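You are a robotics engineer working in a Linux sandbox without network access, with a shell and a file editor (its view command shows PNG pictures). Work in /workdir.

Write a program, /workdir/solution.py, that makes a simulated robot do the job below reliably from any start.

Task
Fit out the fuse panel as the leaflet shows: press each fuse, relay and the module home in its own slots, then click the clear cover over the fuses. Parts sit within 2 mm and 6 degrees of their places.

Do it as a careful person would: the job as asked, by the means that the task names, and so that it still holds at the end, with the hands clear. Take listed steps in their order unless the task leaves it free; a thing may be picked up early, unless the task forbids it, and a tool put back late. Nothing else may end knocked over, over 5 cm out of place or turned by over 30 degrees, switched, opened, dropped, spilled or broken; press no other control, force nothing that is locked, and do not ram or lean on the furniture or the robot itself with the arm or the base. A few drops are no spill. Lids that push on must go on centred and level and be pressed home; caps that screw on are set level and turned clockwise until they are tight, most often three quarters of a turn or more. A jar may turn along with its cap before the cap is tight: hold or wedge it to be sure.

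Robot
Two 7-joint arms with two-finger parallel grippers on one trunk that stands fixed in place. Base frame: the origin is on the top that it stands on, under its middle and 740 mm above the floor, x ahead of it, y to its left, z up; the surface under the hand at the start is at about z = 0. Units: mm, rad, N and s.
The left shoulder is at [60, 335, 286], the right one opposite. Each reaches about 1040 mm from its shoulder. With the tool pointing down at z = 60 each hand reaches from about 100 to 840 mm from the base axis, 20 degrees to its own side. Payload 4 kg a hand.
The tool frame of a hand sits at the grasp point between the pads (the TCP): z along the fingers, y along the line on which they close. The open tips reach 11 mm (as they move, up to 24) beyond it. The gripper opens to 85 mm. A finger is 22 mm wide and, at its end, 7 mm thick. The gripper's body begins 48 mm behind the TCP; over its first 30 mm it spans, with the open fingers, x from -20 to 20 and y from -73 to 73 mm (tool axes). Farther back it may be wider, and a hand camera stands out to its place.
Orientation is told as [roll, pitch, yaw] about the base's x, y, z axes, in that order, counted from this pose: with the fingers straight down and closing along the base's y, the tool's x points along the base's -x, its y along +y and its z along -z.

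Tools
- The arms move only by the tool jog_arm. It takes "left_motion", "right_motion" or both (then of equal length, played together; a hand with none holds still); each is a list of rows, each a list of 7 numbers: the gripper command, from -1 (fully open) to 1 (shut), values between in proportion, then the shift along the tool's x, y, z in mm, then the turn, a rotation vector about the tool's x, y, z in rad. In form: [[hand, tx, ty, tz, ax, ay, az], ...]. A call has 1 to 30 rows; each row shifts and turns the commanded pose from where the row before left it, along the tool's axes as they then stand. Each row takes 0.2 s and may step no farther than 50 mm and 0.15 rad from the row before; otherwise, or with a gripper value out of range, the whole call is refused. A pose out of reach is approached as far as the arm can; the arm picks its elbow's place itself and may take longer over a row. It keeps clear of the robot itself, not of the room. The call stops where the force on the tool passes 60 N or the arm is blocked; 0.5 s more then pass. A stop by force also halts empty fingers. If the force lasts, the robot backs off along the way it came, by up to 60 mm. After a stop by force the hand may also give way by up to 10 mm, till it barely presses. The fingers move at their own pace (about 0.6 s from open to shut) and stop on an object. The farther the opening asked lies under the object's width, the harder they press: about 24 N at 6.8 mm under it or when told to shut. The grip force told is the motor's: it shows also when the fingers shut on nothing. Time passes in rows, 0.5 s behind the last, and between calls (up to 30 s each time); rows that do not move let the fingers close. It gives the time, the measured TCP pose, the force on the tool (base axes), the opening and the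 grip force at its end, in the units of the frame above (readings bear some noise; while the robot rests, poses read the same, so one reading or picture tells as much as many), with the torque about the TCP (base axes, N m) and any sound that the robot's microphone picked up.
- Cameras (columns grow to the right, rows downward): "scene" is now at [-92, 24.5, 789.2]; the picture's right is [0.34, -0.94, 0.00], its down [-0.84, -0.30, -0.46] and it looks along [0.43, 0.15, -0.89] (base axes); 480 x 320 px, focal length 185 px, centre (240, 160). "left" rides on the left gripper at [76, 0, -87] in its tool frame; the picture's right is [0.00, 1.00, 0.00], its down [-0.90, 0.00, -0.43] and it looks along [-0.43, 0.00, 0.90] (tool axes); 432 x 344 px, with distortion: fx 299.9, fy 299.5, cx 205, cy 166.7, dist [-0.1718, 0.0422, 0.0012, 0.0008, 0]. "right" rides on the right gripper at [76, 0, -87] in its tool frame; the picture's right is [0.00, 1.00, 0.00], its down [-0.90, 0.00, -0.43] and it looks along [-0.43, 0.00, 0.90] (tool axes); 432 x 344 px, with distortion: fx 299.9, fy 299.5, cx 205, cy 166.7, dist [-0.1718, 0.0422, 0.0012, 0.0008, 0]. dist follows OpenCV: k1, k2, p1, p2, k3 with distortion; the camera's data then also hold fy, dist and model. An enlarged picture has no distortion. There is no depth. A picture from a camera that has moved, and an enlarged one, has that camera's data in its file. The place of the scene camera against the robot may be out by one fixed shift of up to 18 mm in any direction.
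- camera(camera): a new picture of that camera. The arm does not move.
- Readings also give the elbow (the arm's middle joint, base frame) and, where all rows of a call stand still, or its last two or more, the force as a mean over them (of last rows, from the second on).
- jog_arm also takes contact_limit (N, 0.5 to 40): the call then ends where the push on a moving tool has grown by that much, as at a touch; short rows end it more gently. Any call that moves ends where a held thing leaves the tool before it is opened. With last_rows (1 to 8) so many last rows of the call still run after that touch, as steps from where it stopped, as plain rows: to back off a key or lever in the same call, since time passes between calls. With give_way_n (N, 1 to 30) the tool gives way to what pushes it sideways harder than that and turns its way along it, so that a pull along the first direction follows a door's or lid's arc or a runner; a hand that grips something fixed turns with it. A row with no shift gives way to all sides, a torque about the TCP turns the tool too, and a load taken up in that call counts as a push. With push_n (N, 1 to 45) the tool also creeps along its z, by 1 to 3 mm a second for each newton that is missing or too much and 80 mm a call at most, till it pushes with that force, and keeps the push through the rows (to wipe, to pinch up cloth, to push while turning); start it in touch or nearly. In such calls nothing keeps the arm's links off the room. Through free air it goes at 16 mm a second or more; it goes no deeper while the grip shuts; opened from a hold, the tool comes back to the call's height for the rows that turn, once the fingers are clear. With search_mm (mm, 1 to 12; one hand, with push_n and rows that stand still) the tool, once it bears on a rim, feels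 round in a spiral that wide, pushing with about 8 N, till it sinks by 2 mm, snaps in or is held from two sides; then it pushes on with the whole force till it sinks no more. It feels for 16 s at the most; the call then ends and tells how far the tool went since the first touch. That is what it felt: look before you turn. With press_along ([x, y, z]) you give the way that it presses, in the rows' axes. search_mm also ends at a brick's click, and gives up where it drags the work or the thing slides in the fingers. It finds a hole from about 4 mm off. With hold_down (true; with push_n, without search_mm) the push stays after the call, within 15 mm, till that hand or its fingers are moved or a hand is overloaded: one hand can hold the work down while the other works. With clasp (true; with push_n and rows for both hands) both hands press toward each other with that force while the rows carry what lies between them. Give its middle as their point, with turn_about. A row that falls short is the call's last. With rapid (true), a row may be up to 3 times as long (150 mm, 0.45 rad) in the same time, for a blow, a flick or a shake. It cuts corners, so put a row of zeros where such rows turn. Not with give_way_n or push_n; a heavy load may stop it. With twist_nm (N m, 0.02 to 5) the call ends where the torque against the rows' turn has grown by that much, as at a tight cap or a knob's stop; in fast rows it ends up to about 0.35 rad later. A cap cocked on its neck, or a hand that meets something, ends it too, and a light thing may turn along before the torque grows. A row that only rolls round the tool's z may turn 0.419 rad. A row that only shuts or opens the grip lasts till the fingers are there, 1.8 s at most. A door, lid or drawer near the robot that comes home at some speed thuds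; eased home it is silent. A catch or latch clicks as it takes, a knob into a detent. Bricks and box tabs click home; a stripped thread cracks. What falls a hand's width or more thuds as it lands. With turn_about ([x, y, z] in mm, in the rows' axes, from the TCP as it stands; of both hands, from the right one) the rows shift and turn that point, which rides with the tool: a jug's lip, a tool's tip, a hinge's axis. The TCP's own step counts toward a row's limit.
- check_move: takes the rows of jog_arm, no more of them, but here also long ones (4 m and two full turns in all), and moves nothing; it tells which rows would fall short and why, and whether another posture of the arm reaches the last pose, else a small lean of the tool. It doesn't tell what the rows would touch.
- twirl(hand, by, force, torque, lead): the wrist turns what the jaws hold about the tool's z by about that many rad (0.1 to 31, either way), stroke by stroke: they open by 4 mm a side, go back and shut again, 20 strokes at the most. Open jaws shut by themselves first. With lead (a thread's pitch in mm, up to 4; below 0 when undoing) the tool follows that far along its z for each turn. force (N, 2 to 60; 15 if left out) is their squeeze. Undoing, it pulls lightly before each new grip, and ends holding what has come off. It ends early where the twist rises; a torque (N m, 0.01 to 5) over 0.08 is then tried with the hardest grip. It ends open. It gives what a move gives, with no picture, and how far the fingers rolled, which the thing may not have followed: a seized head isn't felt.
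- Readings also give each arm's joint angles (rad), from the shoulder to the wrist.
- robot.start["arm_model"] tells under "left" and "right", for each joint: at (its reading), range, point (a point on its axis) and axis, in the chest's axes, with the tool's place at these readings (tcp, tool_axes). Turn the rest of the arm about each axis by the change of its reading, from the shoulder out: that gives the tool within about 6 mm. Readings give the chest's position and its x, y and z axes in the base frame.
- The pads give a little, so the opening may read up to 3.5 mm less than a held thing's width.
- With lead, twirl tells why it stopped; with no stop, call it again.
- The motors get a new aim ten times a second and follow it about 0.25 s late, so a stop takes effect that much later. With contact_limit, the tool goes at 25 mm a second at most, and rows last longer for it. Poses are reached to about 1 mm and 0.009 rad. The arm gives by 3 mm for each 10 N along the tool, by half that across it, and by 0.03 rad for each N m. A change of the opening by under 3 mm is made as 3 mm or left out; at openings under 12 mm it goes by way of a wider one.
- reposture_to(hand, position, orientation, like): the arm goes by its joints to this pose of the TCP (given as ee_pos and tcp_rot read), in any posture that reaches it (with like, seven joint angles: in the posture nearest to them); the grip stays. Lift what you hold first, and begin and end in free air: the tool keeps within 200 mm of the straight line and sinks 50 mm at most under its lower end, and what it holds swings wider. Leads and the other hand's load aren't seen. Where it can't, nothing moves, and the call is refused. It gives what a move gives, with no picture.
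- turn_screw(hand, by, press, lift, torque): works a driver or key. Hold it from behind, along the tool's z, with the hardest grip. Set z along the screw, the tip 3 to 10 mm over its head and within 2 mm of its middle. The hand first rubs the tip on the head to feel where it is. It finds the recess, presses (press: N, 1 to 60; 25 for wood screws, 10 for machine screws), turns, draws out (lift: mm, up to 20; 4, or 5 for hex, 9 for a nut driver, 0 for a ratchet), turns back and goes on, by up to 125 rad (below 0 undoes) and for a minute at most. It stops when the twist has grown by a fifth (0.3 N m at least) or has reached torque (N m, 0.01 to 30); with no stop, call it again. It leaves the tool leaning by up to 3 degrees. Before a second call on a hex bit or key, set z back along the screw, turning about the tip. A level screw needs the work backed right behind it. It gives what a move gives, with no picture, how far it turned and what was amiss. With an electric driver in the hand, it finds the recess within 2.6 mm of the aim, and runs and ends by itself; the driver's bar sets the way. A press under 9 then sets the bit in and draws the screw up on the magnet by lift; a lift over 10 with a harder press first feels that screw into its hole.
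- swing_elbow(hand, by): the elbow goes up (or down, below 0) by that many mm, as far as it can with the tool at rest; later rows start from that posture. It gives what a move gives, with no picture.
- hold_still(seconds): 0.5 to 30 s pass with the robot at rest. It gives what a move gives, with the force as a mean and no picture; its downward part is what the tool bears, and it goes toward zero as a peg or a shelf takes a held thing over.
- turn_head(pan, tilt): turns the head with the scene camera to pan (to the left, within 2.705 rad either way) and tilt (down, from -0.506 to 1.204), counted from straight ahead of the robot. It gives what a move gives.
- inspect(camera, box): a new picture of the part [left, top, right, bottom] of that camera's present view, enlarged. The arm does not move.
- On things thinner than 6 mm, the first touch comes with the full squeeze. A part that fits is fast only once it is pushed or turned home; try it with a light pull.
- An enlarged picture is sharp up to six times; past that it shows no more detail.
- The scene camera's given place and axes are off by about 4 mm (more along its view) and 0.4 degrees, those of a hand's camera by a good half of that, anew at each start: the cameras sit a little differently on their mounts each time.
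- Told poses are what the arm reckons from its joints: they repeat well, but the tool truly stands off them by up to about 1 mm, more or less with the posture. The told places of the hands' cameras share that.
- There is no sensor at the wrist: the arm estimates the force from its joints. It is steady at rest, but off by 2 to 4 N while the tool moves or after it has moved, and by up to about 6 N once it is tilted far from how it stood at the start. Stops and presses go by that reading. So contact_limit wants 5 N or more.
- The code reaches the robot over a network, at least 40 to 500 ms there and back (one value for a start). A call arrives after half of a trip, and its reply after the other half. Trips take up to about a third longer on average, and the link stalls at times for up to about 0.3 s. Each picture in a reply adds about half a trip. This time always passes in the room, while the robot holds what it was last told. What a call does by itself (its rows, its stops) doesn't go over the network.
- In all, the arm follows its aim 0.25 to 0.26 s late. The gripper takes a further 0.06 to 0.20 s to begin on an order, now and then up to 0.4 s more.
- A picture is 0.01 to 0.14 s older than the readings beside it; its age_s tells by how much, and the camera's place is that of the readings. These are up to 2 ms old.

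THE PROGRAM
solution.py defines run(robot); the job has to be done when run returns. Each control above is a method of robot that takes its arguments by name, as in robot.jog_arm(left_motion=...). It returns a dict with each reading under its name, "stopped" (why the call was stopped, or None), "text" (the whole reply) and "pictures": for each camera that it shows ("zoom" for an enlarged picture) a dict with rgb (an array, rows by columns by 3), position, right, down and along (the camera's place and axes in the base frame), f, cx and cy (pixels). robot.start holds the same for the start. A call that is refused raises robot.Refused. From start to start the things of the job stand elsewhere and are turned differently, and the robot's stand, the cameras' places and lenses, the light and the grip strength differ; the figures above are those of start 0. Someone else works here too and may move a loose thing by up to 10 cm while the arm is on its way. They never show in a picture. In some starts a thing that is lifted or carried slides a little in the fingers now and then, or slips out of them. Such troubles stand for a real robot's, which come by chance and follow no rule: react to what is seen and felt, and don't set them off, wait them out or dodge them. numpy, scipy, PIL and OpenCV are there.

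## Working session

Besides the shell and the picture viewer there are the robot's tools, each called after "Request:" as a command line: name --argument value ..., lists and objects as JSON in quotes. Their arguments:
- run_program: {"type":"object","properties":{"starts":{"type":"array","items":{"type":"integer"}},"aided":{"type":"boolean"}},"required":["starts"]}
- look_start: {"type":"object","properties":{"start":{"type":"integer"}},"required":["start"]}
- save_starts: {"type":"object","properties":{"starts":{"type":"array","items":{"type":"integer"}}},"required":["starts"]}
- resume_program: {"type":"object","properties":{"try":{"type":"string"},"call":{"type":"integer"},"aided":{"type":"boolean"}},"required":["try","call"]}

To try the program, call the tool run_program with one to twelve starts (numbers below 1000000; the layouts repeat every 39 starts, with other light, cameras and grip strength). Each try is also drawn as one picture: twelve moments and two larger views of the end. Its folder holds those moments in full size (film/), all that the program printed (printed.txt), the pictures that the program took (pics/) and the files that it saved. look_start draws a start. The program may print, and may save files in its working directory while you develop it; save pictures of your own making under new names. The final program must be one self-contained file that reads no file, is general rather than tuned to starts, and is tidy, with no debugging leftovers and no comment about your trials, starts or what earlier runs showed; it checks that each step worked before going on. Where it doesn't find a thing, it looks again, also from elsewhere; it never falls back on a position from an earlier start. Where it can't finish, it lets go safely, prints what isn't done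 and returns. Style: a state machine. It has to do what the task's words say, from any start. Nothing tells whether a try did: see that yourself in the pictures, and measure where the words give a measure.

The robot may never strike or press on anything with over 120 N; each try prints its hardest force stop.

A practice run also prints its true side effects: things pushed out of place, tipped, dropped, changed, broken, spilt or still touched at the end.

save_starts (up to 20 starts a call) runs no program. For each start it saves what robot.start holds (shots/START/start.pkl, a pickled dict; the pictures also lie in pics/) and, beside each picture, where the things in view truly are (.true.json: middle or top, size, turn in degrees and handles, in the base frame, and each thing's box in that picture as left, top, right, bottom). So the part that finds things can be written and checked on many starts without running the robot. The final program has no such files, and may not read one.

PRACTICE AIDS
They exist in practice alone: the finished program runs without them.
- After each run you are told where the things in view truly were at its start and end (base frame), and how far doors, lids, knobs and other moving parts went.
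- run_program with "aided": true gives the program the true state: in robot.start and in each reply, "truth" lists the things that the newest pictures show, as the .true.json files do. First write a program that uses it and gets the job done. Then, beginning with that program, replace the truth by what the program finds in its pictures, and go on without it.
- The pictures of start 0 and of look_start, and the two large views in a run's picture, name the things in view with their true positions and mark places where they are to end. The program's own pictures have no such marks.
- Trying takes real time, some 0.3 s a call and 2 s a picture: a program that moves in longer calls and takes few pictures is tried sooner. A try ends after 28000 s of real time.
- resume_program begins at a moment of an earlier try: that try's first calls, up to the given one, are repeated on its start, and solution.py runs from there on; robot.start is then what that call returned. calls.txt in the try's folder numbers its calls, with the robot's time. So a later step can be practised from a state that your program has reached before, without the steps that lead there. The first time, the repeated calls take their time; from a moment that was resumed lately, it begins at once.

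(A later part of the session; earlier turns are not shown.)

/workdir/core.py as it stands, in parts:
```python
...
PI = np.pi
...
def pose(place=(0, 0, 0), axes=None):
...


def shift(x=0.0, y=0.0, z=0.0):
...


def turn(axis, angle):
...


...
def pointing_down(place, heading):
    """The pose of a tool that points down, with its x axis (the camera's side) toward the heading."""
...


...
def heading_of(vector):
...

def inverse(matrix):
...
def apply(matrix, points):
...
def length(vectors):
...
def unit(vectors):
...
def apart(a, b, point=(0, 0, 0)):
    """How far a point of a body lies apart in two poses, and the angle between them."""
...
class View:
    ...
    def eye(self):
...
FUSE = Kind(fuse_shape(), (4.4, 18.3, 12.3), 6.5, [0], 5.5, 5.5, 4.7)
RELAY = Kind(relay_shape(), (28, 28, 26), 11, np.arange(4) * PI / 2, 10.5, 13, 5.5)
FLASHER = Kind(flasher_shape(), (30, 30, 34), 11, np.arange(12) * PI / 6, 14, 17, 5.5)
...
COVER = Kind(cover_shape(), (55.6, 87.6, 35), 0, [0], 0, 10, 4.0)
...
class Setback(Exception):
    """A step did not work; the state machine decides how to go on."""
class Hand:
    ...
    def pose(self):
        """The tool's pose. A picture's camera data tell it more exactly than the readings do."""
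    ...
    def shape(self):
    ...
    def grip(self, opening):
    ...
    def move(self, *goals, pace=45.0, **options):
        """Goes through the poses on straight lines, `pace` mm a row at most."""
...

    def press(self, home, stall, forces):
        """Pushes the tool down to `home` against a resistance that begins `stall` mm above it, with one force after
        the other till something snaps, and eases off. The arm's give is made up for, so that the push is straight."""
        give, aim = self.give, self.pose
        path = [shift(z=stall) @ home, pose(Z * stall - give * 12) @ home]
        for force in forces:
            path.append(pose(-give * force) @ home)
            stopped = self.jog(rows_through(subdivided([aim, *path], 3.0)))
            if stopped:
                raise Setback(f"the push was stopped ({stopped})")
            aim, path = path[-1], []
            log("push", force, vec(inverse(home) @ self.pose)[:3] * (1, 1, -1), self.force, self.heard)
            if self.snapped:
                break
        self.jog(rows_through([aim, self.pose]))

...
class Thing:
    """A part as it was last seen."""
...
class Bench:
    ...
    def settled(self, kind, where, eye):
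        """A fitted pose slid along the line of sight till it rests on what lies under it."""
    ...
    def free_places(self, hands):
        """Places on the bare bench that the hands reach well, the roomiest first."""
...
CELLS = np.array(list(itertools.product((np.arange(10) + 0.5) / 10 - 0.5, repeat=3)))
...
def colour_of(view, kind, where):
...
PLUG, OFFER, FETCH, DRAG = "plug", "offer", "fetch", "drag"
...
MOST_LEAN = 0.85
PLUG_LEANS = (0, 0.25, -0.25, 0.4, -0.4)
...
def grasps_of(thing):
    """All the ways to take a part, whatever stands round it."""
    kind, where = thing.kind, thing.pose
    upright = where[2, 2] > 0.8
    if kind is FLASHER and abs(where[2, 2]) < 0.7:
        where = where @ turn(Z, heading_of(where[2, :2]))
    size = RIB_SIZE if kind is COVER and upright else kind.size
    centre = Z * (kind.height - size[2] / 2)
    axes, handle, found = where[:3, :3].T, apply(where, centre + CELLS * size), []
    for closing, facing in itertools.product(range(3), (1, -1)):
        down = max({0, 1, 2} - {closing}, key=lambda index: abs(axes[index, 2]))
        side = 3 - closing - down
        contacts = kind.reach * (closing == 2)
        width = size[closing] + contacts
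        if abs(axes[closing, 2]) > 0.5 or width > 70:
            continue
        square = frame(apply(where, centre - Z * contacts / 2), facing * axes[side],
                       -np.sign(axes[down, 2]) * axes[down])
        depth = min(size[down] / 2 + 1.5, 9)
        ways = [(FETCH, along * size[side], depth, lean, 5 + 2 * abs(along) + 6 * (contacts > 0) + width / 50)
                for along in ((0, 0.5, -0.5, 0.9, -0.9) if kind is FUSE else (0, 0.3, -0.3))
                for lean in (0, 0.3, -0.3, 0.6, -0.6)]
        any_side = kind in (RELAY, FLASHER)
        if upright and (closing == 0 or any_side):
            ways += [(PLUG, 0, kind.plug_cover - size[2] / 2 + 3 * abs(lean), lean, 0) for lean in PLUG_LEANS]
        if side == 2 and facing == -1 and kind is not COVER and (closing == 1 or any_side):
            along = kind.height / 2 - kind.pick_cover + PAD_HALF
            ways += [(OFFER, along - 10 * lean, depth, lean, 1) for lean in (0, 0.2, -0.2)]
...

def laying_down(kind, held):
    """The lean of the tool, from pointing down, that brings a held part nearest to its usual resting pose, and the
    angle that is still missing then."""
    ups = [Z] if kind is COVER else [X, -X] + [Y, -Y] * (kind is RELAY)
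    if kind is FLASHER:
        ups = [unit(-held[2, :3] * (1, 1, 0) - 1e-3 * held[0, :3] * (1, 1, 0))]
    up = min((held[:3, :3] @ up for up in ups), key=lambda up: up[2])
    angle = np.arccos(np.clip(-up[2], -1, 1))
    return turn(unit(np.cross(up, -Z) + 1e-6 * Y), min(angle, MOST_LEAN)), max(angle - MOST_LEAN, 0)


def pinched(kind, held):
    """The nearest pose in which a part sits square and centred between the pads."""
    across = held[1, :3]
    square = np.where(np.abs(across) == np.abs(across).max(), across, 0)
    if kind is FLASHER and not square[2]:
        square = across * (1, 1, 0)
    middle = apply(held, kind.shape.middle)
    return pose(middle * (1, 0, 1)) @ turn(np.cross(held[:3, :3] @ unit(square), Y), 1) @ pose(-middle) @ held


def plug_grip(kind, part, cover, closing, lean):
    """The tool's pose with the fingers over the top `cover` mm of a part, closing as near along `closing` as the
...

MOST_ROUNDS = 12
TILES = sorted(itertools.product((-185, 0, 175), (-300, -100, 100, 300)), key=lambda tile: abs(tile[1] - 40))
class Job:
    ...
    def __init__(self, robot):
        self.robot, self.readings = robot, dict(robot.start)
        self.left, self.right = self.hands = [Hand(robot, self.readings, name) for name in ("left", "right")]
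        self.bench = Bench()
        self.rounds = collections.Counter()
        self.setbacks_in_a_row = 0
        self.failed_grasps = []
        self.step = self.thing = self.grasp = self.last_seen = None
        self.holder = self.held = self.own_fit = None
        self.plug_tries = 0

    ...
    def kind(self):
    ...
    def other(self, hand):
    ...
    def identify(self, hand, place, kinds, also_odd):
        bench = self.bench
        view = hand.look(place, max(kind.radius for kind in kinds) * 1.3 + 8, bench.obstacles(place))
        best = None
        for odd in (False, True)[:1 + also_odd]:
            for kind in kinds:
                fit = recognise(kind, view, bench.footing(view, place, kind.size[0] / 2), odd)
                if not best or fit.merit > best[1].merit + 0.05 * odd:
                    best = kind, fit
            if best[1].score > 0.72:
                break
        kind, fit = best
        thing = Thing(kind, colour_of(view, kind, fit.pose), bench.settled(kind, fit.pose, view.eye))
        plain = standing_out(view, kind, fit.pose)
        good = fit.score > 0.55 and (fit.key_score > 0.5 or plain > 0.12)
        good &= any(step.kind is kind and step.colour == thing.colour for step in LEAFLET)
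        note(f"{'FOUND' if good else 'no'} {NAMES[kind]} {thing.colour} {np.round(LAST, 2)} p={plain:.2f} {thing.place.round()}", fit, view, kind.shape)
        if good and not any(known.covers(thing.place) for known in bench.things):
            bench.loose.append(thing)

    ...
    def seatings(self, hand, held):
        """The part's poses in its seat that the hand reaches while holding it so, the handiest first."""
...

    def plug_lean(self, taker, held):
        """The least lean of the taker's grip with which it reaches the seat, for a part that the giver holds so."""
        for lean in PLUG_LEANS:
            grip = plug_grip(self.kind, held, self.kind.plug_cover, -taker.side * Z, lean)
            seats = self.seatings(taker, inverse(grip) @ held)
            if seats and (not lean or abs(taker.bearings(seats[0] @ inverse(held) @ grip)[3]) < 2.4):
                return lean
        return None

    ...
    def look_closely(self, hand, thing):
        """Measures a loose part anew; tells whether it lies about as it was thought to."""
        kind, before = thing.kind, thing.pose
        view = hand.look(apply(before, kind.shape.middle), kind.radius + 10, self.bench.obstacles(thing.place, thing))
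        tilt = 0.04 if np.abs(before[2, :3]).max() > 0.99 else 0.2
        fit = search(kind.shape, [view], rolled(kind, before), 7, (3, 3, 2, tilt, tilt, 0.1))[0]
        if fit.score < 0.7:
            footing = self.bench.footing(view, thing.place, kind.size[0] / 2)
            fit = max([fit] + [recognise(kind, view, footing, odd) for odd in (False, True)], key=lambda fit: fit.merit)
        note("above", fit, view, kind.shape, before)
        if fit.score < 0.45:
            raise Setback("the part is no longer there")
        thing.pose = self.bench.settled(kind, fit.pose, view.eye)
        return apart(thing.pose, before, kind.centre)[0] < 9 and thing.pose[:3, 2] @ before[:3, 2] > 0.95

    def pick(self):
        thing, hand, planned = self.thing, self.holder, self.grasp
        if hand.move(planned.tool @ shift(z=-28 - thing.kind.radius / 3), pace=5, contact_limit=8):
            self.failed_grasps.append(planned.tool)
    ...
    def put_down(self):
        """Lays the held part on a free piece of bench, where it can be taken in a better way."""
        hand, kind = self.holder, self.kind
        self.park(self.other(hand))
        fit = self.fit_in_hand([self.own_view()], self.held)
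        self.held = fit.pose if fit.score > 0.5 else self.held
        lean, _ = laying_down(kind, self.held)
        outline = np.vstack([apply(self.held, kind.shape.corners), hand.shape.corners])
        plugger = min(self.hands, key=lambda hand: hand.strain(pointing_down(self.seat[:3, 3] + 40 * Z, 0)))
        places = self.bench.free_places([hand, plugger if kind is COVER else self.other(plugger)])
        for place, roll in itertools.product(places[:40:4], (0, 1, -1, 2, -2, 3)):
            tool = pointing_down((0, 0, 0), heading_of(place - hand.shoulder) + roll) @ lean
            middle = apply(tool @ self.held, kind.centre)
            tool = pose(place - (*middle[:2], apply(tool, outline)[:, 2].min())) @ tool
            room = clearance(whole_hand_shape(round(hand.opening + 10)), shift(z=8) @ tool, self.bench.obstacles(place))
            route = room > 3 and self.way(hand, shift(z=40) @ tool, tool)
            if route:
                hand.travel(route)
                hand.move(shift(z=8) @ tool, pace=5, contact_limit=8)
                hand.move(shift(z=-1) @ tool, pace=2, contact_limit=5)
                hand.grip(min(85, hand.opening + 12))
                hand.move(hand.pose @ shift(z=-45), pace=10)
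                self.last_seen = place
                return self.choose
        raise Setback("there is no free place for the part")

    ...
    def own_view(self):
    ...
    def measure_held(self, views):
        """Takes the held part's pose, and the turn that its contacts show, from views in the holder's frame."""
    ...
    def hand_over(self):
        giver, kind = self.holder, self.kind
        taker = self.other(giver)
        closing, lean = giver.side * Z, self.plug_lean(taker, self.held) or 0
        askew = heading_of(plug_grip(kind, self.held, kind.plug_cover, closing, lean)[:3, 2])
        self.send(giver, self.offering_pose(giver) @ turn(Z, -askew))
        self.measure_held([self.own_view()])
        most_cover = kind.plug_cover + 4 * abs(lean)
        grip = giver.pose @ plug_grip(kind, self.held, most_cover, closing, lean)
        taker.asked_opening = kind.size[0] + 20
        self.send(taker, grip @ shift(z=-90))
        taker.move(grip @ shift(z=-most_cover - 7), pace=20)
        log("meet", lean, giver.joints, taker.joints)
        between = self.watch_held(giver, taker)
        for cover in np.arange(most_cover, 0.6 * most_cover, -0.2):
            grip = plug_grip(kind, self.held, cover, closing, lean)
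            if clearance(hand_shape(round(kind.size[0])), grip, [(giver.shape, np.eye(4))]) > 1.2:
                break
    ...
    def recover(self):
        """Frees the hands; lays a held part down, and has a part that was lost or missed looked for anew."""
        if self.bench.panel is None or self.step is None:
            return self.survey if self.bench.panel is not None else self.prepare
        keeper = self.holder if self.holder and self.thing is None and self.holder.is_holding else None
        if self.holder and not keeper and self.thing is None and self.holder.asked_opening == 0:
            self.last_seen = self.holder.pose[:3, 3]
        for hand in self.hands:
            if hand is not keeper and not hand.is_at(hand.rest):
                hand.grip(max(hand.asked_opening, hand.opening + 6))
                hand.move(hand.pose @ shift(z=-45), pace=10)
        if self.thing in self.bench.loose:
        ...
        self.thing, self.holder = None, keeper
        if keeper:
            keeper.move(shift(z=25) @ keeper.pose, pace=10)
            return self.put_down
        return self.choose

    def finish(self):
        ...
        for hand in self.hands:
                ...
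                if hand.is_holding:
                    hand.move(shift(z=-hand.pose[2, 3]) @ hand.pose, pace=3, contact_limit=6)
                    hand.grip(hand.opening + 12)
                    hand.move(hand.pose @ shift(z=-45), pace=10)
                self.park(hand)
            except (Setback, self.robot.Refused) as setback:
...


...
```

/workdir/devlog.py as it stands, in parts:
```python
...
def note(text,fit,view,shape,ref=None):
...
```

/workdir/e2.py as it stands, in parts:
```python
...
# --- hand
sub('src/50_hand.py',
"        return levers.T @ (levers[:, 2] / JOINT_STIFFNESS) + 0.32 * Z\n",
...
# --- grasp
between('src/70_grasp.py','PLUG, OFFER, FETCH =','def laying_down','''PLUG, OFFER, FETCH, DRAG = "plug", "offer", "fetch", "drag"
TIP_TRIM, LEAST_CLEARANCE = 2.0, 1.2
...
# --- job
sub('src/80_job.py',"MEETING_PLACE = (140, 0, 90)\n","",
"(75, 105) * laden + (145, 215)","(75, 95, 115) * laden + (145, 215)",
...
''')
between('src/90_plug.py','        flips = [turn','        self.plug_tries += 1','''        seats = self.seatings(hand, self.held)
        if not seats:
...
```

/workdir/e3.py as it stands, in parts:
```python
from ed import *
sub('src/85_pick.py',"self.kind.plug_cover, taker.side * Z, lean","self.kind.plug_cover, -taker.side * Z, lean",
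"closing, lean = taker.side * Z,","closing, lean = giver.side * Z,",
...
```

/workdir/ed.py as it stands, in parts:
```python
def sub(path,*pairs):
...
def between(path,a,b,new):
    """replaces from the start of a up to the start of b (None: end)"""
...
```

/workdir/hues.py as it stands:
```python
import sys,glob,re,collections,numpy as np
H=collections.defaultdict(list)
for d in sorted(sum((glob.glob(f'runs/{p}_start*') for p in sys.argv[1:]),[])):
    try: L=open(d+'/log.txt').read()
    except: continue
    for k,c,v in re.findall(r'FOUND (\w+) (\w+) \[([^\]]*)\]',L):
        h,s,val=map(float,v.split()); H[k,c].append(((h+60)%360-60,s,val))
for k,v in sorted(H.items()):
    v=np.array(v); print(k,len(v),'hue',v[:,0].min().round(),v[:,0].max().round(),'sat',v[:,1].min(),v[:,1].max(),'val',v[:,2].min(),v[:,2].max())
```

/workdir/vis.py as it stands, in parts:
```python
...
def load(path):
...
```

View /workdir/v/a.png

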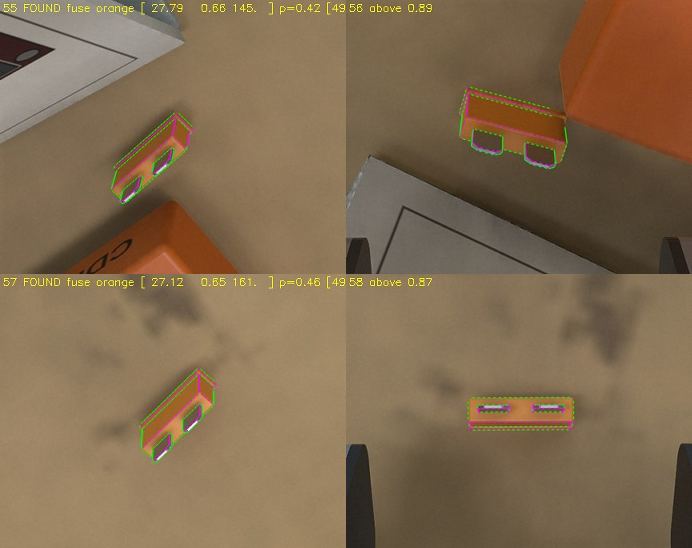

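```bash
cd /workdir
python - <<'E'
from ed import *
between('src/70_grasp.py','def laying_down','def pinched','''def laying_down(kind, held):
    """The turn of the tool, from pointing down, that brings a held part nearest to its usual resting pose, and the
    angle that is still missing then. The tool can't lean as far toward its camera as away from it."""
    ups = [Z] if kind is COVER else [X, -X] + [Y, -Y] * (kind is RELAY)
    if kind is FLASHER:
        ups = [side * unit((held[2, :3] + 1e-3 * held[0, :3]) * (1, 1, 0)) for side in (1, -1)]
    options = []
    for up in ups @ held[:3, :3].T:
        angle, axis = np.arccos(np.clip(-up[2], -1, 1)), unit(np.cross(up, -Z) + 1e-6 * Y)
        lean = min(angle, MOST_LEAN + 0.3 * min(axis[1], 0))
        options.append((axis * lean, angle - lean))
    return min(options, key=lambda option: option[1] + 0.1 * length(option[0]))


''')
sub('src/70_grasp.py','''    axes, handle, found = where[:3, :3].T, apply(where, centre + CELLS * size), []
''','''    axes, found = where[:3, :3].T, []
''','''        depth = min(size[down] / 2 + 1.5, 9)
''','''        depth, handle = min(size[down] / 2 + 1.5, 9), apply(where, centre + CELLS * size)
        if kind is FLASHER and side == 2:
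            handle = apply(square, CELLS * (kind.height, kind.size[0], 4) + 2.5 * Z)
''')
sub('src/85_pick.py','''        thing.pose = self.bench.settled(kind, fit.pose, view.eye)
        return apart(thing.pose, before, kind.centre)[0] < 9 and thing.pose[:3, 2] @ before[:3, 2] > 0.95
''','''        thing.pose = self.bench.settled(kind, fit.pose, view.eye)
        if kind in (FUSE, RELAY):
            thing.colour = colour_of(view, kind, fit.pose)
        return (thing.colour == self.step.colour and apart(thing.pose, before, kind.centre)[0] < 9
                and thing.pose[:3, 2] @ before[:3, 2] > 0.95)
''','''        if fit.score < 0.45:
            raise Setback("the part is no longer there")
''','''        if fit.score < 0.45:
            self.false_finds.append(thing)
            raise Setback("the part is no longer there")
''','''    def plug_lean(self, taker, held):''','''    def can_plug(self, hand):
        grips = [plug_grip(self.kind, np.eye(4), self.kind.plug_cover, X, lean) for lean in PLUG_LEANS]
        return any(self.seatings(hand, inverse(grip)) for grip in grips)

    def plug_lean(self, taker, held):''',
'''        self.measure_held([self.own_view()])
        most_cover''','''        self.measure_held([self.own_view()])
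        if abs(self.held[2, 2]) > 0.5:
            raise Setback("the part has turned in the fingers")
        most_cover''')
between('src/85_pick.py','        lean, _ = laying_down(kind, self.held)','            middle = apply(tool @ self.held','''        lean, _ = laying_down(kind, self.held)
        outline = np.vstack([apply(self.held, kind.shape.corners), hand.shape.corners])
        keeps_on = self.can_plug(hand if kind is COVER else self.other(hand))
        places = self.bench.free_places([hand] if keeps_on else self.hands)
        for share, place, roll in itertools.product((1, 0.6, 0), places[:40:4], (0, 1, -1, 2, -2, 3)):
            tool = pointing_down((0, 0, 0), heading_of(place - hand.shoulder) + roll) @ turn(lean, share)
''')
sub('src/80_job.py','MOST_ROUNDS = 12','MOST_ROUNDS = 20','''        self.failed_grasps = []
        self.step = self.thing''','''        self.failed_grasps, self.false_finds = [], []
        self.step = self.thing''','''        note(f"{'FOUND' if good''','''        good &= sum(false.kind is kind and length(false.place - thing.place) < 6 for false in self.false_finds) < 2
        note(f"{'FOUND' if good''')
sub('src/90_plug.py','''        if keeper:
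            keeper.move(shift(z=25) @ keeper.pose, pace=10)
            return self.put_down
        return self.choose
''','''        if keeper and self.setbacks_in_a_row < 5:
            keeper.move(shift(z=25) @ keeper.pose, pace=10)
            return self.put_down
        if keeper:
            keeper.set_down()
            self.last_seen = keeper.pose[:3, 3]
        return self.choose
''','''                    hand.move(shift(z=-hand.pose[2, 3]) @ hand.pose, pace=3, contact_limit=6)
                    hand.grip(hand.opening + 12)
                    hand.move(hand.pose @ shift(z=-45), pace=10)
''','''                    hand.set_down()
''')
sub('src/50_hand.py','''    def press(self, home''','''    def set_down(self):
        """Lowers what the hand holds till it touches, and lets go."""
        self.move(shift(z=-self.pose[2, 3]) @ self.pose, pace=2.5, contact_limit=6)
        self.grip(self.opening + 12)
        self.move(self.pose @ shift(z=-45), pace=10)

    def press(self, home''')
E
./build.sh; python - <<'E'
from core import *
# check the sign of the camera-side limit
for lean in (0.3,-0.3):
    held=turn(Y,lean)   # fuse upside down in a hand that points down
    v,miss=laying_down(FUSE,held); t=pointing_down((0,0,0),0)@turn(v,1)
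    print(lean,v.round(2),round(miss,2),'camera z',apply(t,(76,0,-87)).round(),(t@held)[:3,2].round(2))
v,miss=laying_down(FLASHER,turn(Y,0.3)); print(v,miss)
v,miss=laying_down(FLASHER,turn(Y,PI/2)); print(v,miss)
th=Thing(FLASHER,'grey',shift(300,0,15)@turn(Y,PI/2)@pose(-FLASHER.centre))
print([(g.purpose,g.width,round(g.share,2)) for g in grasps_of(th) if g.purpose!=DRAG][:40:3])
E
```

```text
0.3 [0.   0.85 0.  ] 0.42 camera z [-15.   0. 115.] [ 0.91  0.   -0.41]
-0.3 [ 0.   -0.55  0.  ] 0.72 camera z [110.   0.  34.] [-0.75  0.   -0.66]
[0.   0.85 0.  ] 0.42079632679489676
[0. 0. 0.] 0.0
[('fetch', np.float64(30.0), np.float64(0.6)), ('fetch', np.float64(30.0), np.float64(0.54)), ('fetch', np.float64(30.0), np.float64(0.5)), ('fetch', np.float64(30.0), np.float64(0.44)), ('fetch', np.float64(30.0), np.float64(0.5)), ('fetch', np.float64(30.0), np.float64(0.6)), ('fetch', np.float64(30.0), np.float64(0.54)), ('fetch', np.float64(30.0), np.float64(0.5)), ('fetch', np.float64(30.0), np.float64(0.44)), ('fetch', np.float64(30.0), np.float64(0.5)), ('offer', np.float64(30.0), np.float64(0.4)), ('fetch', np.float64(45.0), np.float64(0.62)), ('fetch', np.float64(45.0), np.float64(0.54)), ('fetch', np.float64(45.0), np.float64(0.45))]
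```

Request:
run_program --starts '[0,2,3,5,6,11,12,13]' --aided true

```text
start 0: the program ran to its end; ended at 1512 s after 1209 calls; force stops 0; side effects: none; picture: runs/023_start0/film.png
truly, at the start (base frame, mm): red fuse middle [446.0, 232.0, 2.0], turned -110.0 degrees; orange fuse middle [389.0, 449.0, 2.0], turned 73.0 degrees; green fuse middle [323.0, 419.0, 2.0], turned -74.0 degrees; yellow fuse middle [423.0, 109.0, 2.0], turned 114.0 degrees; black relay middle [415.0, 49.0, 14.0], turned -55.0 degrees; blue relay middle [318.0, -171.0, 14.0], turned -49.0 degrees; black relay middle [177.0, 62.0, 14.0], turned -139.0 degrees; flasher relay middle [450.0, 175.0, 15.0], turned -73.0 degrees; ignition module middle [449.0, -54.0, 12.0], turned -87.0 degrees; fuse cover middle [375.0, 315.0, 18.0], turned -84.0 degrees; ignition holder middle [377.0, -52.0, 7.0], turned -90.0 degrees; fuse panel leaflet middle [599.0, 131.0, 133.0], turned -88.0 degrees; relay holder middle [264.0, -62.0, 7.0], turned -90.0 degrees; input shaft middle [442.0, -325.0, 59.0], turned -90.0 degrees; red banded input gear middle [312.0, -252.0, 10.0], turned -90.0 degrees; yellow banded input gear middle [357.0, -317.0, 10.0], turned -90.0 degrees
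truly, at the end (base frame, mm): red fuse middle [260.0, 210.0, 32.0], turned 90.0 degrees; orange fuse middle [260.0, 183.0, 32.0], turned 90.0 degrees; green fuse middle [260.0, 156.0, 32.0], turned 90.0 degrees; yellow fuse middle [234.0, 210.0, 32.0], turned 90.0 degrees; blue fuse middle [234.0, 183.0, 32.0], turned -90.0 degrees; black relay middle [307.0, 210.0, 30.0], turned -90.0 degrees; blue relay middle [307.0, 164.0, 30.0], turned -90.0 degrees; black relay middle [307.0, 118.0, 30.0], turned -90.0 degrees; flasher relay middle [307.0, 68.0, 34.0], turned -91.0 degrees; ignition module middle [249.0, 82.0, 39.0], turned -90.0 degrees; fuse cover middle [375.0, 315.0, 18.0], turned -84.0 degrees; output shaft middle [442.0, -379.0, 59.0], turned -90.0 degrees; blue banded output gear middle [267.0, -707.0, 10.0], turned -90.0 degrees; large knurled nut middle [432.0, -467.0, 8.0], turned 180.0 degrees; white banded output gear middle [372.0, -717.0, 10.0], turned -90.0 degrees; ball bearing middle [347.0, -397.0, 5.0], turned -90.0 degrees
red fuse (LAMP 10): the other hand did not shut on the part
blue fuse (IGN 15): the right hand did not get where it was sent (stopped in row 7 (right hand): the held thing left the tool; the commanded pose is now the measured one)
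purple fuse (TAIL 3): the part is nowhere to be seen
purple fuse (TAIL 3): the part is nowhere to be seen
Not done: purple fuse (TAIL 3), fuse cover

start 2: the program ran to its end; ended at 1717 s after 976 calls; force stops 0; side effects: none; picture: runs/023_start2/film.png
truly, at the start (base frame, mm): green fuse middle [369.0, 376.0, 2.0], turned -158.0 degrees; yellow fuse middle [357.0, 438.0, 2.0], turned 82.0 degrees; blue fuse middle [455.0, 449.0, 2.0], turned 116.0 degrees; black relay middle [279.0, 25.0, 14.0], turned 12.0 degrees; blue relay middle [396.0, 300.0, 14.0], turned -153.0 degrees; black relay middle [208.0, 0.0, 14.0], turned -164.0 degrees; flasher relay middle [142.0, 123.0, 15.0], turned 160.0 degrees; ignition module middle [451.0, 167.0, 12.0], turned 99.0 degrees; input shaft middle [442.0, -125.0, 59.0], turned -90.0 degrees; red banded input gear middle [312.0, -52.0, 10.0], turned -90.0 degrees; ignition holder middle [377.0, 148.0, 7.0], turned -90.0 degrees; output shaft middle [442.0, -179.0, 59.0], turned -90.0 degrees; relay holder middle [264.0, 138.0, 7.0], turned -90.0 degrees; yellow banded input gear middle [357.0, -117.0, 10.0], turned -90.0 degrees; fuse holder middle [268.0, 533.0, 7.0], turned -90.0 degrees; blue banded input gear middle [267.0, -122.0, 10.0], turned -90.0 degrees
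truly, at the end (base frame, mm): orange fuse middle [260.0, 383.0, 32.0], turned -90.0 degrees; green fuse middle [260.0, 356.0, 32.0], turned 90.0 degrees; yellow fuse middle [234.0, 410.0, 32.0], turned 90.0 degrees; blue fuse middle [234.0, 383.0, 32.0], turned 90.0 degrees; purple fuse middle [234.0, 356.0, 32.0], turned 90.0 degrees; black relay middle [307.0, 410.0, 30.0], turned -90.0 degrees; blue relay middle [307.0, 364.0, 30.0], turned -90.0 degrees; black relay middle [307.0, 318.0, 30.0], turned -90.0 degrees; flasher relay middle [307.0, 268.0, 34.0], turned -90.0 degrees; ignition module middle [249.0, 282.0, 39.0], turned -90.0 degrees; fuse cover middle [245.0, 383.0, 40.0], turned -90.0 degrees; fuse holder middle [268.0, 533.0, 7.0], turned -90.0 degrees; yellow banded output gear middle [272.0, -612.0, 10.0], turned -90.0 degrees; blue banded output gear middle [267.0, -507.0, 10.0], turned -90.0 degrees; white banded output gear middle [372.0, -517.0, 10.0], turned -90.0 degrees; bearing plate middle [462.0, -536.0, 6.0], turned -90.0 degrees
red fuse (LAMP 10): the fingers met something
red fuse (LAMP 10): the fingers did not shut on the part
orange fuse (DIAL 5): the right hand did not get where it was sent (stopped in row 16 (right hand): the held thing left the tool; the commanded pose is now the measured one)
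yellow fuse (FAN 20): the right hand has no way to where it is needed
black relay (START): the right hand did not get where it was sent (stopped in row 8 (right hand): the held thing left the tool; the commanded pose is now the measured one)
black relay (START): the right hand did not get where it was sent (stopped in row 14 (right hand): the held thing left the tool; the commanded pose is now the measured one)
The fuse panel is fitted out.

start 3: the program ran to its end; ended at 1412 s after 867 calls; force stops 0; side effects: none; picture: runs/023_start3/film.png
truly, at the start (base frame, mm): orange fuse middle [413.0, 431.0, 2.0], turned 16.0 degrees; green fuse middle [231.0, 226.0, 8.0], turned 25.0 degrees; purple fuse middle [374.0, 574.0, 2.0], turned -71.0 degrees; black relay middle [444.0, 160.0, 14.0], turned 45.0 degrees; blue relay middle [429.0, 257.0, 14.0], turned -146.0 degrees; black relay middle [441.0, 95.0, 14.0], turned 78.0 degrees; flasher relay middle [142.0, 115.0, 15.0], turned 77.0 degrees; ignition module middle [429.0, 342.0, 12.0], turned 102.0 degrees; fuse cover middle [430.0, 602.0, 18.0], turned 114.0 degrees; input shaft middle [442.0, -125.0, 59.0], turned -90.0 degrees; red banded input gear middle [312.0, -52.0, 10.0], turned -90.0 degrees; ignition holder middle [377.0, 148.0, 7.0], turned -90.0 degrees; yellow banded input gear middle [357.0, -117.0, 10.0], turned -90.0 degrees; output shaft middle [442.0, -179.0, 59.0], turned -90.0 degrees; relay holder middle [264.0, 138.0, 7.0], turned -90.0 degrees; shaft block middle [442.0, -152.0, 12.0], turned -90.0 degrees
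truly, at the end (base frame, mm): red fuse middle [260.0, 410.0, 32.0], turned -90.0 degrees; orange fuse middle [260.0, 383.0, 32.0], turned 90.0 degrees; green fuse middle [260.0, 356.0, 32.0], turned 90.0 degrees; yellow fuse middle [234.0, 410.0, 32.0], turned 90.0 degrees; blue fuse middle [234.0, 383.0, 32.0], turned 90.0 degrees; purple fuse middle [234.0, 356.0, 32.0], turned 90.0 degrees; black relay middle [307.0, 318.0, 30.0], turned -90.0 degrees; blue relay middle [307.0, 364.0, 30.0], turned -89.0 degrees; black relay middle [307.0, 410.0, 30.0], turned -90.0 degrees; flasher relay middle [307.0, 268.0, 34.0], turned -91.0 degrees; ignition module middle [249.0, 282.0, 39.0], turned -90.0 degrees; fuse cover middle [245.0, 383.0, 40.0], turned -90.0 degrees; fuse holder middle [268.0, 533.0, 7.0], turned -90.0 degrees; yellow banded output gear middle [272.0, -612.0, 10.0], turned -90.0 degrees; blue banded output gear middle [267.0, -507.0, 10.0], turned -90.0 degrees; white banded output gear middle [372.0, -517.0, 10.0], turned -90.0 degrees
red fuse (LAMP 10): the left hand did not get where it was sent (stopped in row 8 (left hand): the held thing left the tool; the commanded pose is now the measured one)
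red fuse (LAMP 10): the right hand has no way to where it is needed
green fuse (MAIN 30): the fingers did not shut on the part
green fuse (MAIN 30): the right hand has no way to where it is needed
blue fuse (IGN 15): the part did not come up with the hand
The fuse panel is fitted out.

start 5: the program ran to its end; ended at 1968 s after 1505 calls; force stops 0; side effects: none; picture: runs/023_start5/film.png
truly, at the start (base frame, mm): orange fuse middle [406.0, 344.0, 2.0], turned 117.0 degrees; green fuse middle [476.0, 240.0, 2.0], turned 98.0 degrees; yellow fuse middle [334.0, 94.0, 2.0], turned 168.0 degrees; blue fuse middle [321.0, 7.0, 2.0], turned -60.0 degrees; black relay middle [311.0, -205.0, 14.0], turned 93.0 degrees; blue relay middle [391.0, -193.0, 14.0], turned -162.0 degrees; black relay middle [57.0, -87.0, 14.0], turned 177.0 degrees; flasher relay middle [400.0, 134.0, 15.0], turned -87.0 degrees; ignition module middle [387.0, 34.0, 12.0], turned -132.0 degrees; fuse cover middle [375.0, 231.0, 18.0], turned 17.0 degrees; fuse panel leaflet middle [558.0, -12.0, 133.0], turned -88.0 degrees; ignition holder middle [327.0, -102.0, 7.0], turned -90.0 degrees; relay holder middle [214.0, -112.0, 7.0], turned -90.0 degrees; fuse holder middle [218.0, 283.0, 7.0], turned -90.0 degrees; red banded input gear middle [262.0, -302.0, 10.0], turned -90.0 degrees; input shaft middle [392.0, -375.0, 59.0], turned -90.0 degrees
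truly, at the end (base frame, mm): red fuse middle [210.0, 160.0, 32.0], turned 90.0 degrees; orange fuse middle [340.0, 100.0, 2.0], turned 178.0 degrees; green fuse middle [210.0, 106.0, 32.0], turned 90.0 degrees; yellow fuse middle [184.0, 160.0, 32.0], turned 90.0 degrees; blue fuse middle [184.0, 133.0, 32.0], turned -90.0 degrees; black relay middle [257.0, 160.0, 30.0], turned -90.0 degrees; blue relay middle [257.0, 114.0, 30.0], turned -90.0 degrees; black relay middle [257.0, 68.0, 30.0], turned -89.0 degrees; flasher relay middle [257.0, 18.0, 34.0], turned -90.0 degrees; ignition module middle [199.0, 32.0, 39.0], turned -90.0 degrees; fuse cover middle [375.0, 231.0, 18.0], turned 17.0 degrees; output shaft middle [392.0, -429.0, 59.0], turned -90.0 degrees; large knurled nut middle [382.0, -517.0, 8.0], turned 180.0 degrees; input shaft middle [392.0, -375.0, 59.0], turned -90.0 degrees; ball bearing middle [297.0, -447.0, 5.0], turned -90.0 degrees; ball bearing middle [222.0, -447.0, 5.0], turned -90.0 degrees
orange fuse (DIAL 5): the right hand did not get where it was sent (stopped in row 12 (right hand): the held thing left the tool; the commanded pose is now the measured one)
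orange fuse (DIAL 5): the part is no longer there
orange fuse (DIAL 5): the fingers did not shut on the part
orange fuse (DIAL 5): the part is nowhere to be seen
yellow fuse (FAN 20): the fingers did not shut on the part
yellow fuse (FAN 20): the part is no longer there
blue fuse (IGN 15): the right hand did not get where it was sent (stopped in row 16 (right hand): the held thing left the tool; the commanded pose is now the measured one)
Not done: orange fuse (DIAL 5), fuse cover

start 6: the program ran to its end; ended at 1123 s after 709 calls; force stops 0; side effects: none; picture: runs/023_start6/film.png
truly, at the start (base frame, mm): orange fuse middle [406.0, 345.0, 2.0], turned -131.0 degrees; yellow fuse middle [356.0, 530.0, 2.0], turned 107.0 degrees; black relay middle [446.0, 149.0, 14.0], turned 54.0 degrees; blue relay middle [177.0, 89.0, 14.0], turned 81.0 degrees; black relay middle [376.0, 63.0, 14.0], turned 150.0 degrees; flasher relay middle [462.0, 256.0, 15.0], turned 103.0 degrees; ignition module middle [405.0, 249.0, 12.0], turned -75.0 degrees; fuse cover middle [388.0, 450.0, 18.0], turned 99.0 degrees; fuse panel leaflet middle [611.0, 346.0, 133.0], turned -85.0 degrees; input shaft middle [442.0, -125.0, 59.0], turned -90.0 degrees; ignition holder middle [377.0, 148.0, 7.0], turned -90.0 degrees; red banded input gear middle [312.0, -52.0, 10.0], turned -90.0 degrees; relay holder middle [264.0, 138.0, 7.0], turned -90.0 degrees; output shaft middle [442.0, -179.0, 59.0], turned -90.0 degrees; yellow banded input gear middle [357.0, -117.0, 10.0], turned -90.0 degrees; fuse holder middle [268.0, 533.0, 7.0], turned -90.0 degrees
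truly, at the end (base frame, mm): orange fuse middle [260.0, 383.0, 32.0], turned 90.0 degrees; green fuse middle [260.0, 356.0, 32.0], turned 90.0 degrees; yellow fuse middle [234.0, 410.0, 32.0], turned 90.0 degrees; blue fuse middle [234.0, 383.0, 32.0], turned 90.0 degrees; purple fuse middle [234.0, 356.0, 32.0], turned 90.0 degrees; black relay middle [307.0, 318.0, 30.0], turned -90.0 degrees; blue relay middle [307.0, 364.0, 30.0], turned -90.0 degrees; black relay middle [307.0, 410.0, 30.0], turned -90.0 degrees; flasher relay middle [307.0, 268.0, 34.0], turned -90.0 degrees; ignition module middle [249.0, 282.0, 39.0], turned -90.0 degrees; fuse cover middle [245.0, 383.0, 40.0], turned 90.0 degrees; fuse holder middle [268.0, 533.0, 7.0], turned -90.0 degrees; yellow banded output gear middle [272.0, -612.0, 10.0], turned -90.0 degrees; blue banded output gear middle [267.0, -507.0, 10.0], turned -90.0 degrees; white banded output gear middle [372.0, -517.0, 10.0], turned -90.0 degrees; bearing plate middle [462.0, -536.0, 6.0], turned -90.0 degrees
red fuse (LAMP 10): the part is no longer there
The fuse panel is fitted out.

start 11: the program ran to its end; ended at 1252 s after 853 calls; force stops 0; side effects: none; picture: runs/023_start11/film.png
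truly, at the start (base frame, mm): red fuse middle [385.0, 216.0, 2.0], turned -157.0 degrees; orange fuse middle [309.0, 618.0, 2.0], turned 140.0 degrees; green fuse middle [398.0, 435.0, 2.0], turned 149.0 degrees; purple fuse middle [433.0, 568.0, 2.0], turned 103.0 degrees; black relay middle [460.0, 139.0, 14.0], turned 105.0 degrees; blue relay middle [462.0, 208.0, 14.0], turned -53.0 degrees; black relay middle [434.0, 272.0, 14.0], turned -3.0 degrees; flasher relay middle [444.0, 400.0, 15.0], turned 108.0 degrees; ignition module middle [375.0, 354.0, 12.0], turned -98.0 degrees; fuse panel leaflet middle [615.0, 446.0, 133.0], turned -84.0 degrees; fuse holder middle [268.0, 533.0, 7.0], turned -90.0 degrees; input shaft middle [442.0, -125.0, 59.0], turned -90.0 degrees; ignition holder middle [377.0, 148.0, 7.0], turned -90.0 degrees; red banded input gear middle [312.0, -52.0, 10.0], turned -90.0 degrees; relay holder middle [264.0, 138.0, 7.0], turned -90.0 degrees; output shaft middle [442.0, -179.0, 59.0], turned -90.0 degrees
truly, at the end (base frame, mm): red fuse middle [260.0, 410.0, 32.0], turned 90.0 degrees; orange fuse middle [260.0, 383.0, 32.0], turned -90.0 degrees; green fuse middle [260.0, 356.0, 32.0], turned 90.0 degrees; yellow fuse middle [234.0, 410.0, 32.0], turned 90.0 degrees; blue fuse middle [234.0, 383.0, 32.0], turned 90.0 degrees; purple fuse middle [234.0, 356.0, 32.0], turned 90.0 degrees; black relay middle [307.0, 318.0, 30.0], turned -90.0 degrees; blue relay middle [307.0, 364.0, 30.0], turned -90.0 degrees; black relay middle [307.0, 410.0, 30.0], turned -90.0 degrees; flasher relay middle [307.0, 268.0, 34.0], turned -89.0 degrees; ignition module middle [249.0, 282.0, 39.0], turned -90.0 degrees; fuse cover middle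 [245.0, 383.0, 40.0], turned -90.0 degrees; fuse holder middle [268.0, 533.0, 7.0], turned -90.0 degrees; yellow banded output gear middle [272.0, -612.0, 10.0], turned -90.0 degrees; blue banded output gear middle [267.0, -507.0, 10.0], turned -90.0 degrees; white banded output gear middle [372.0, -517.0, 10.0], turned -90.0 degrees
red fuse (LAMP 10): there is no way to take the part
orange fuse (DIAL 5): the left hand did not get where it was sent (stopped in row 11 (left hand): the held thing left the tool; the commanded pose is now the measured one)
black relay (START): the part is no longer there
ignition module: the part did not come up with the hand
The fuse panel is fitted out.

start 12: the program ran to its end; ended at 1521 s after 1141 calls; force stops 0; side effects: none; picture: runs/023_start12/film.png
truly, at the start (base frame, mm): red fuse middle [360.0, 403.0, 2.0], turned -168.0 degrees; orange fuse middle [307.0, 234.0, 2.0], turned 170.0 degrees; blue fuse middle [291.0, 73.0, 6.0], turned 100.0 degrees; purple fuse middle [324.0, 288.0, 2.0], turned 171.0 degrees; black relay middle [360.0, 103.0, 14.0], turned 163.0 degrees; blue relay middle [65.0, -102.0, 14.0], turned -110.0 degrees; black relay middle [129.0, -108.0, 14.0], turned 1.0 degrees; flasher relay middle [314.0, 195.0, 15.0], turned -25.0 degrees; ignition module middle [396.0, 179.0, 12.0], turned 132.0 degrees; fuse panel leaflet middle [545.0, 110.0, 133.0], turned -89.0 degrees; ignition holder middle [327.0, -2.0, 7.0], turned -90.0 degrees; relay holder middle [214.0, -12.0, 7.0], turned -90.0 degrees; red banded input gear middle [262.0, -202.0, 10.0], turned -90.0 degrees; input shaft middle [392.0, -275.0, 59.0], turned -90.0 degrees; fuse holder middle [218.0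, 383.0, 7.0], turned -90.0 degrees; yellow banded input gear middle [307.0, -267.0, 10.0], turned -90.0 degrees
truly, at the end (base frame, mm): red fuse middle [210.0, 260.0, 32.0], turned 90.0 degrees; black relay middle [257.0, 168.0, 30.0], turned -90.0 degrees; blue relay middle [257.0, 214.0, 30.0], turned -90.0 degrees; black relay middle [257.0, 260.0, 30.0], turned -90.0 degrees; flasher relay middle [257.0, 118.0, 34.0], turned -90.0 degrees; ignition module middle [199.0, 132.0, 39.0], turned -90.0 degrees; white banded output gear middle [322.0, -667.0, 10.0], turned -90.0 degrees; blue banded output gear middle [217.0, -657.0, 10.0], turned -90.0 degrees; bearing plate middle [412.0, -686.0, 6.0], turned -90.0 degrees; large knurled nut middle [382.0, -417.0, 8.0], turned 180.0 degrees; output shaft middle [392.0, -329.0, 59.0], turned -90.0 degrees; gearbox leaflet middle [581.0, -492.0, 133.0], turned -90.0 degrees; fuse holder middle [218.0, 383.0, 7.0], turned -90.0 degrees; yellow banded output gear middle [222.0, -762.0, 10.0], turned -90.0 degrees; ball bearing middle [297.0, -347.0, 5.0], turned -90.0 degrees; ball bearing middle [222.0, -347.0, 5.0], turned -90.0 degrees
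blue fuse (IGN 15): the part is nowhere to be seen
blue fuse (IGN 15): the part is nowhere to be seen
Not done: blue fuse (IGN 15), fuse cover

start 13: the program ran to its end; ended at 1233 s after 881 calls; force stops 0; side effects: none; picture: runs/023_start13/film.png
truly, at the start (base frame, mm): red fuse middle [301.0, 628.0, 2.0], turned -21.0 degrees; orange fuse middle [363.0, 455.0, 2.0], turned 128.0 degrees; yellow fuse middle [436.0, 463.0, 2.0], turned -156.0 degrees; blue fuse middle [436.0, 519.0, 2.0], turned -136.0 degrees; black relay middle [171.0, 125.0, 14.0], turned -162.0 degrees; blue relay middle [430.0, 245.0, 14.0], turned 174.0 degrees; black relay middle [345.0, 24.0, 14.0], turned -152.0 degrees; flasher relay middle [366.0, 219.0, 15.0], turned -57.0 degrees; ignition module middle [44.0, 174.0, 12.0], turned 111.0 degrees; fuse cover middle [442.0, 393.0, 18.0], turned -91.0 degrees; fuse panel leaflet middle [607.0, 420.0, 133.0], turned -96.0 degrees; ignition holder middle [377.0, 148.0, 7.0], turned -90.0 degrees; fuse holder middle [268.0, 533.0, 7.0], turned -90.0 degrees; input shaft middle [442.0, -125.0, 59.0], turned -90.0 degrees; relay holder middle [264.0, 138.0, 7.0], turned -90.0 degrees; red banded input gear middle [312.0, -52.0, 10.0], turned -90.0 degrees
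truly, at the end (base frame, mm): red fuse middle [260.0, 410.0, 32.0], turned 90.0 degrees; orange fuse middle [260.0, 383.0, 32.0], turned 90.0 degrees; green fuse middle [260.0, 356.0, 32.0], turned 90.0 degrees; yellow fuse middle [234.0, 410.0, 32.0], turned 90.0 degrees; blue fuse middle [234.0, 383.0, 32.0], turned -90.0 degrees; purple fuse middle [234.0, 356.0, 32.0], turned 90.0 degrees; black relay middle [307.0, 318.0, 30.0], turned -90.0 degrees; blue relay middle [307.0, 364.0, 30.0], turned -90.0 degrees; black relay middle [307.0, 410.0, 30.0], turned -90.0 degrees; flasher relay middle [307.0, 267.0, 34.0], turned -90.0 degrees; ignition module middle [249.0, 282.0, 39.0], turned -90.0 degrees; fuse cover middle [245.0, 383.0, 40.0], turned 90.0 degrees; fuse holder middle [268.0, 533.0, 7.0], turned -90.0 degrees; yellow banded output gear middle [272.0, -612.0, 10.0], turned -90.0 degrees; blue banded output gear middle [267.0, -507.0, 10.0], turned -90.0 degrees; white banded output gear middle [372.0, -517.0, 10.0], turned -90.0 degrees
green fuse (MAIN 30): the left hand did not get where it was sent (stopped in row 7 (left hand): the held thing left the tool; the commanded pose is now the measured one)
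green fuse (MAIN 30): too little of the part stands out of the fingers
yellow fuse (FAN 20): the right hand has no way to where it is needed
blue fuse (IGN 15): the right hand did not get where it was sent (stopped in row 14 (right hand): the held thing left the tool; the commanded pose is now the measured one)
blue fuse (IGN 15): the left hand did not get where it was sent (stopped in row 18 (left hand): the held thing left the tool; the commanded pose is now the measured one)
purple fuse (TAIL 3): the left hand did not get where it was sent (stopped in row 20 (left hand): the held thing left the tool; the commanded pose is now the measured one)
black relay (HORN): the right hand did not get where it was sent (stopped in row 10 (right hand): the held thing left the tool; the commanded pose is now the measured one)
fuse cover: the part is no longer there
The fuse panel is fitted out.
```

```bash
cd /workdir; cat > tr.py <<'E'
import json,glob,sys
s=sys.argv[1]; seen={}
for f in glob.glob(f'shots/{s}/pics/*.true.json'):
    d=json.load(open(f)); d=d if isinstance(d,list) else d.get('things',d)
    for t in d:
        if 'fuse' in t['name'] or 'relay' in t['name']: seen[t['name']]=t.get('centre') or t.get('middle')
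print(seen)
E
for s in 0 5 12; do python tr.py $s; done; echo; grep -E "purple" runs/023_start0/log.txt | cut -c1-160 | head -20;echo; grep -E "fuse blue" runs/023_start12/log.txt | cut -c1-160 | head -20
```

```text
{'red fuse': [446.0, 232.0, 2.0], 'orange fuse': [389.0, 449.0, 2.0], 'green fuse': [323.0, 419.0, 2.0], 'yellow fuse': [423.0, 109.0, 2.0], 'black relay': [177.0, 62.0, 14.0], 'blue relay': [318.0, -171.0, 14.0], 'flasher relay': [450.0, 175.0, 15.0], 'fuse cover': [375.0, 315.0, 18.0], 'fuse panel leaflet': [599.0, 131.0, 133.0], 'relay holder': [264.0, -62.0, 7.0]}
{'orange fuse': [406.0, 344.0, 2.0], 'green fuse': [476.0, 240.0, 2.0], 'yellow fuse': [334.0, 94.0, 2.0], 'blue fuse': [321.0, 7.0, 2.0], 'black relay': [57.0, -87.0, 14.0], 'blue relay': [391.0, -193.0, 14.0], 'flasher relay': [400.0, 134.0, 15.0], 'fuse cover': [375.0, 231.0, 18.0], 'fuse panel leaflet': [558.0, -12.0, 133.0], 'relay holder': [214.0, -112.0, 7.0], 'fuse holder': [218.0, 283.0, 7.0]}
{'red fuse': [360.0, 403.0, 2.0], 'orange fuse': [307.0, 234.0, 2.0], 'blue fuse': [291.0, 73.0, 6.0], 'purple fuse': [324.0, 288.0, 2.0], 'black relay': [129.0, -108.0, 14.0], 'blue relay': [65.0, -102.0, 14.0], 'flasher relay': [314.0, 195.0, 15.0], 'fuse panel leaflet': [545.0, 110.0, 133.0], 'relay holder': [214.0, -12.0, 7.0], 'fuse holder': [218.0, 383.0, 7.0]}

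[27] FOUND fuse purple [269.68   0.43 220.  ] p=0.69 [135. 255.   3.] #4 s=0.84 k=0.87 [128.91 253.82   2.73 -10.24  87.76  10.81]
[414] ===== purple fuse (TAIL 3)
[434] ===== purple fuse (TAIL 3)
[438] FOUND fuse purple [264.62   0.48 243.  ] p=0.76 [146. 139.   3.] #93 s=0.91 k=0.90 [140.04 137.03   2.84 -18.04  85.89  18.17]
[443] ===== purple fuse (TAIL 3)
[704] SETBACK purple fuse (TAIL 3) seek the part is nowhere to be seen
[706] ===== purple fuse (TAIL 3)
[948] SETBACK purple fuse (TAIL 3) seek the part is nowhere to be seen
[1209] END ['purple fuse (TAIL 3)', 'fuse cover'] 1512.4 [('fuse cover', 18.0)]

[52] FOUND fuse blue [218.3    0.75 126.  ] p=1.51 [294.  72.   5.] #16 s=0.83 k=0.83 [288.82  71.28   7.48 -10.71 111.47   6.02]
[334] no fuse blue [216.     0.31  16.  ] p=0.24 [206. 137.  29.] #83 s=0.40 k=0.08 [201.03 136.3   26.38   0.32  56.96  -0.07]
[397] FOUND fuse blue [210.     0.38  16.  ] p=0.31 [206. 143.  29.] #97 s=0.64 k=0.00 [204.67 143.29  23.3    1.81  12.78  -0.93]
```

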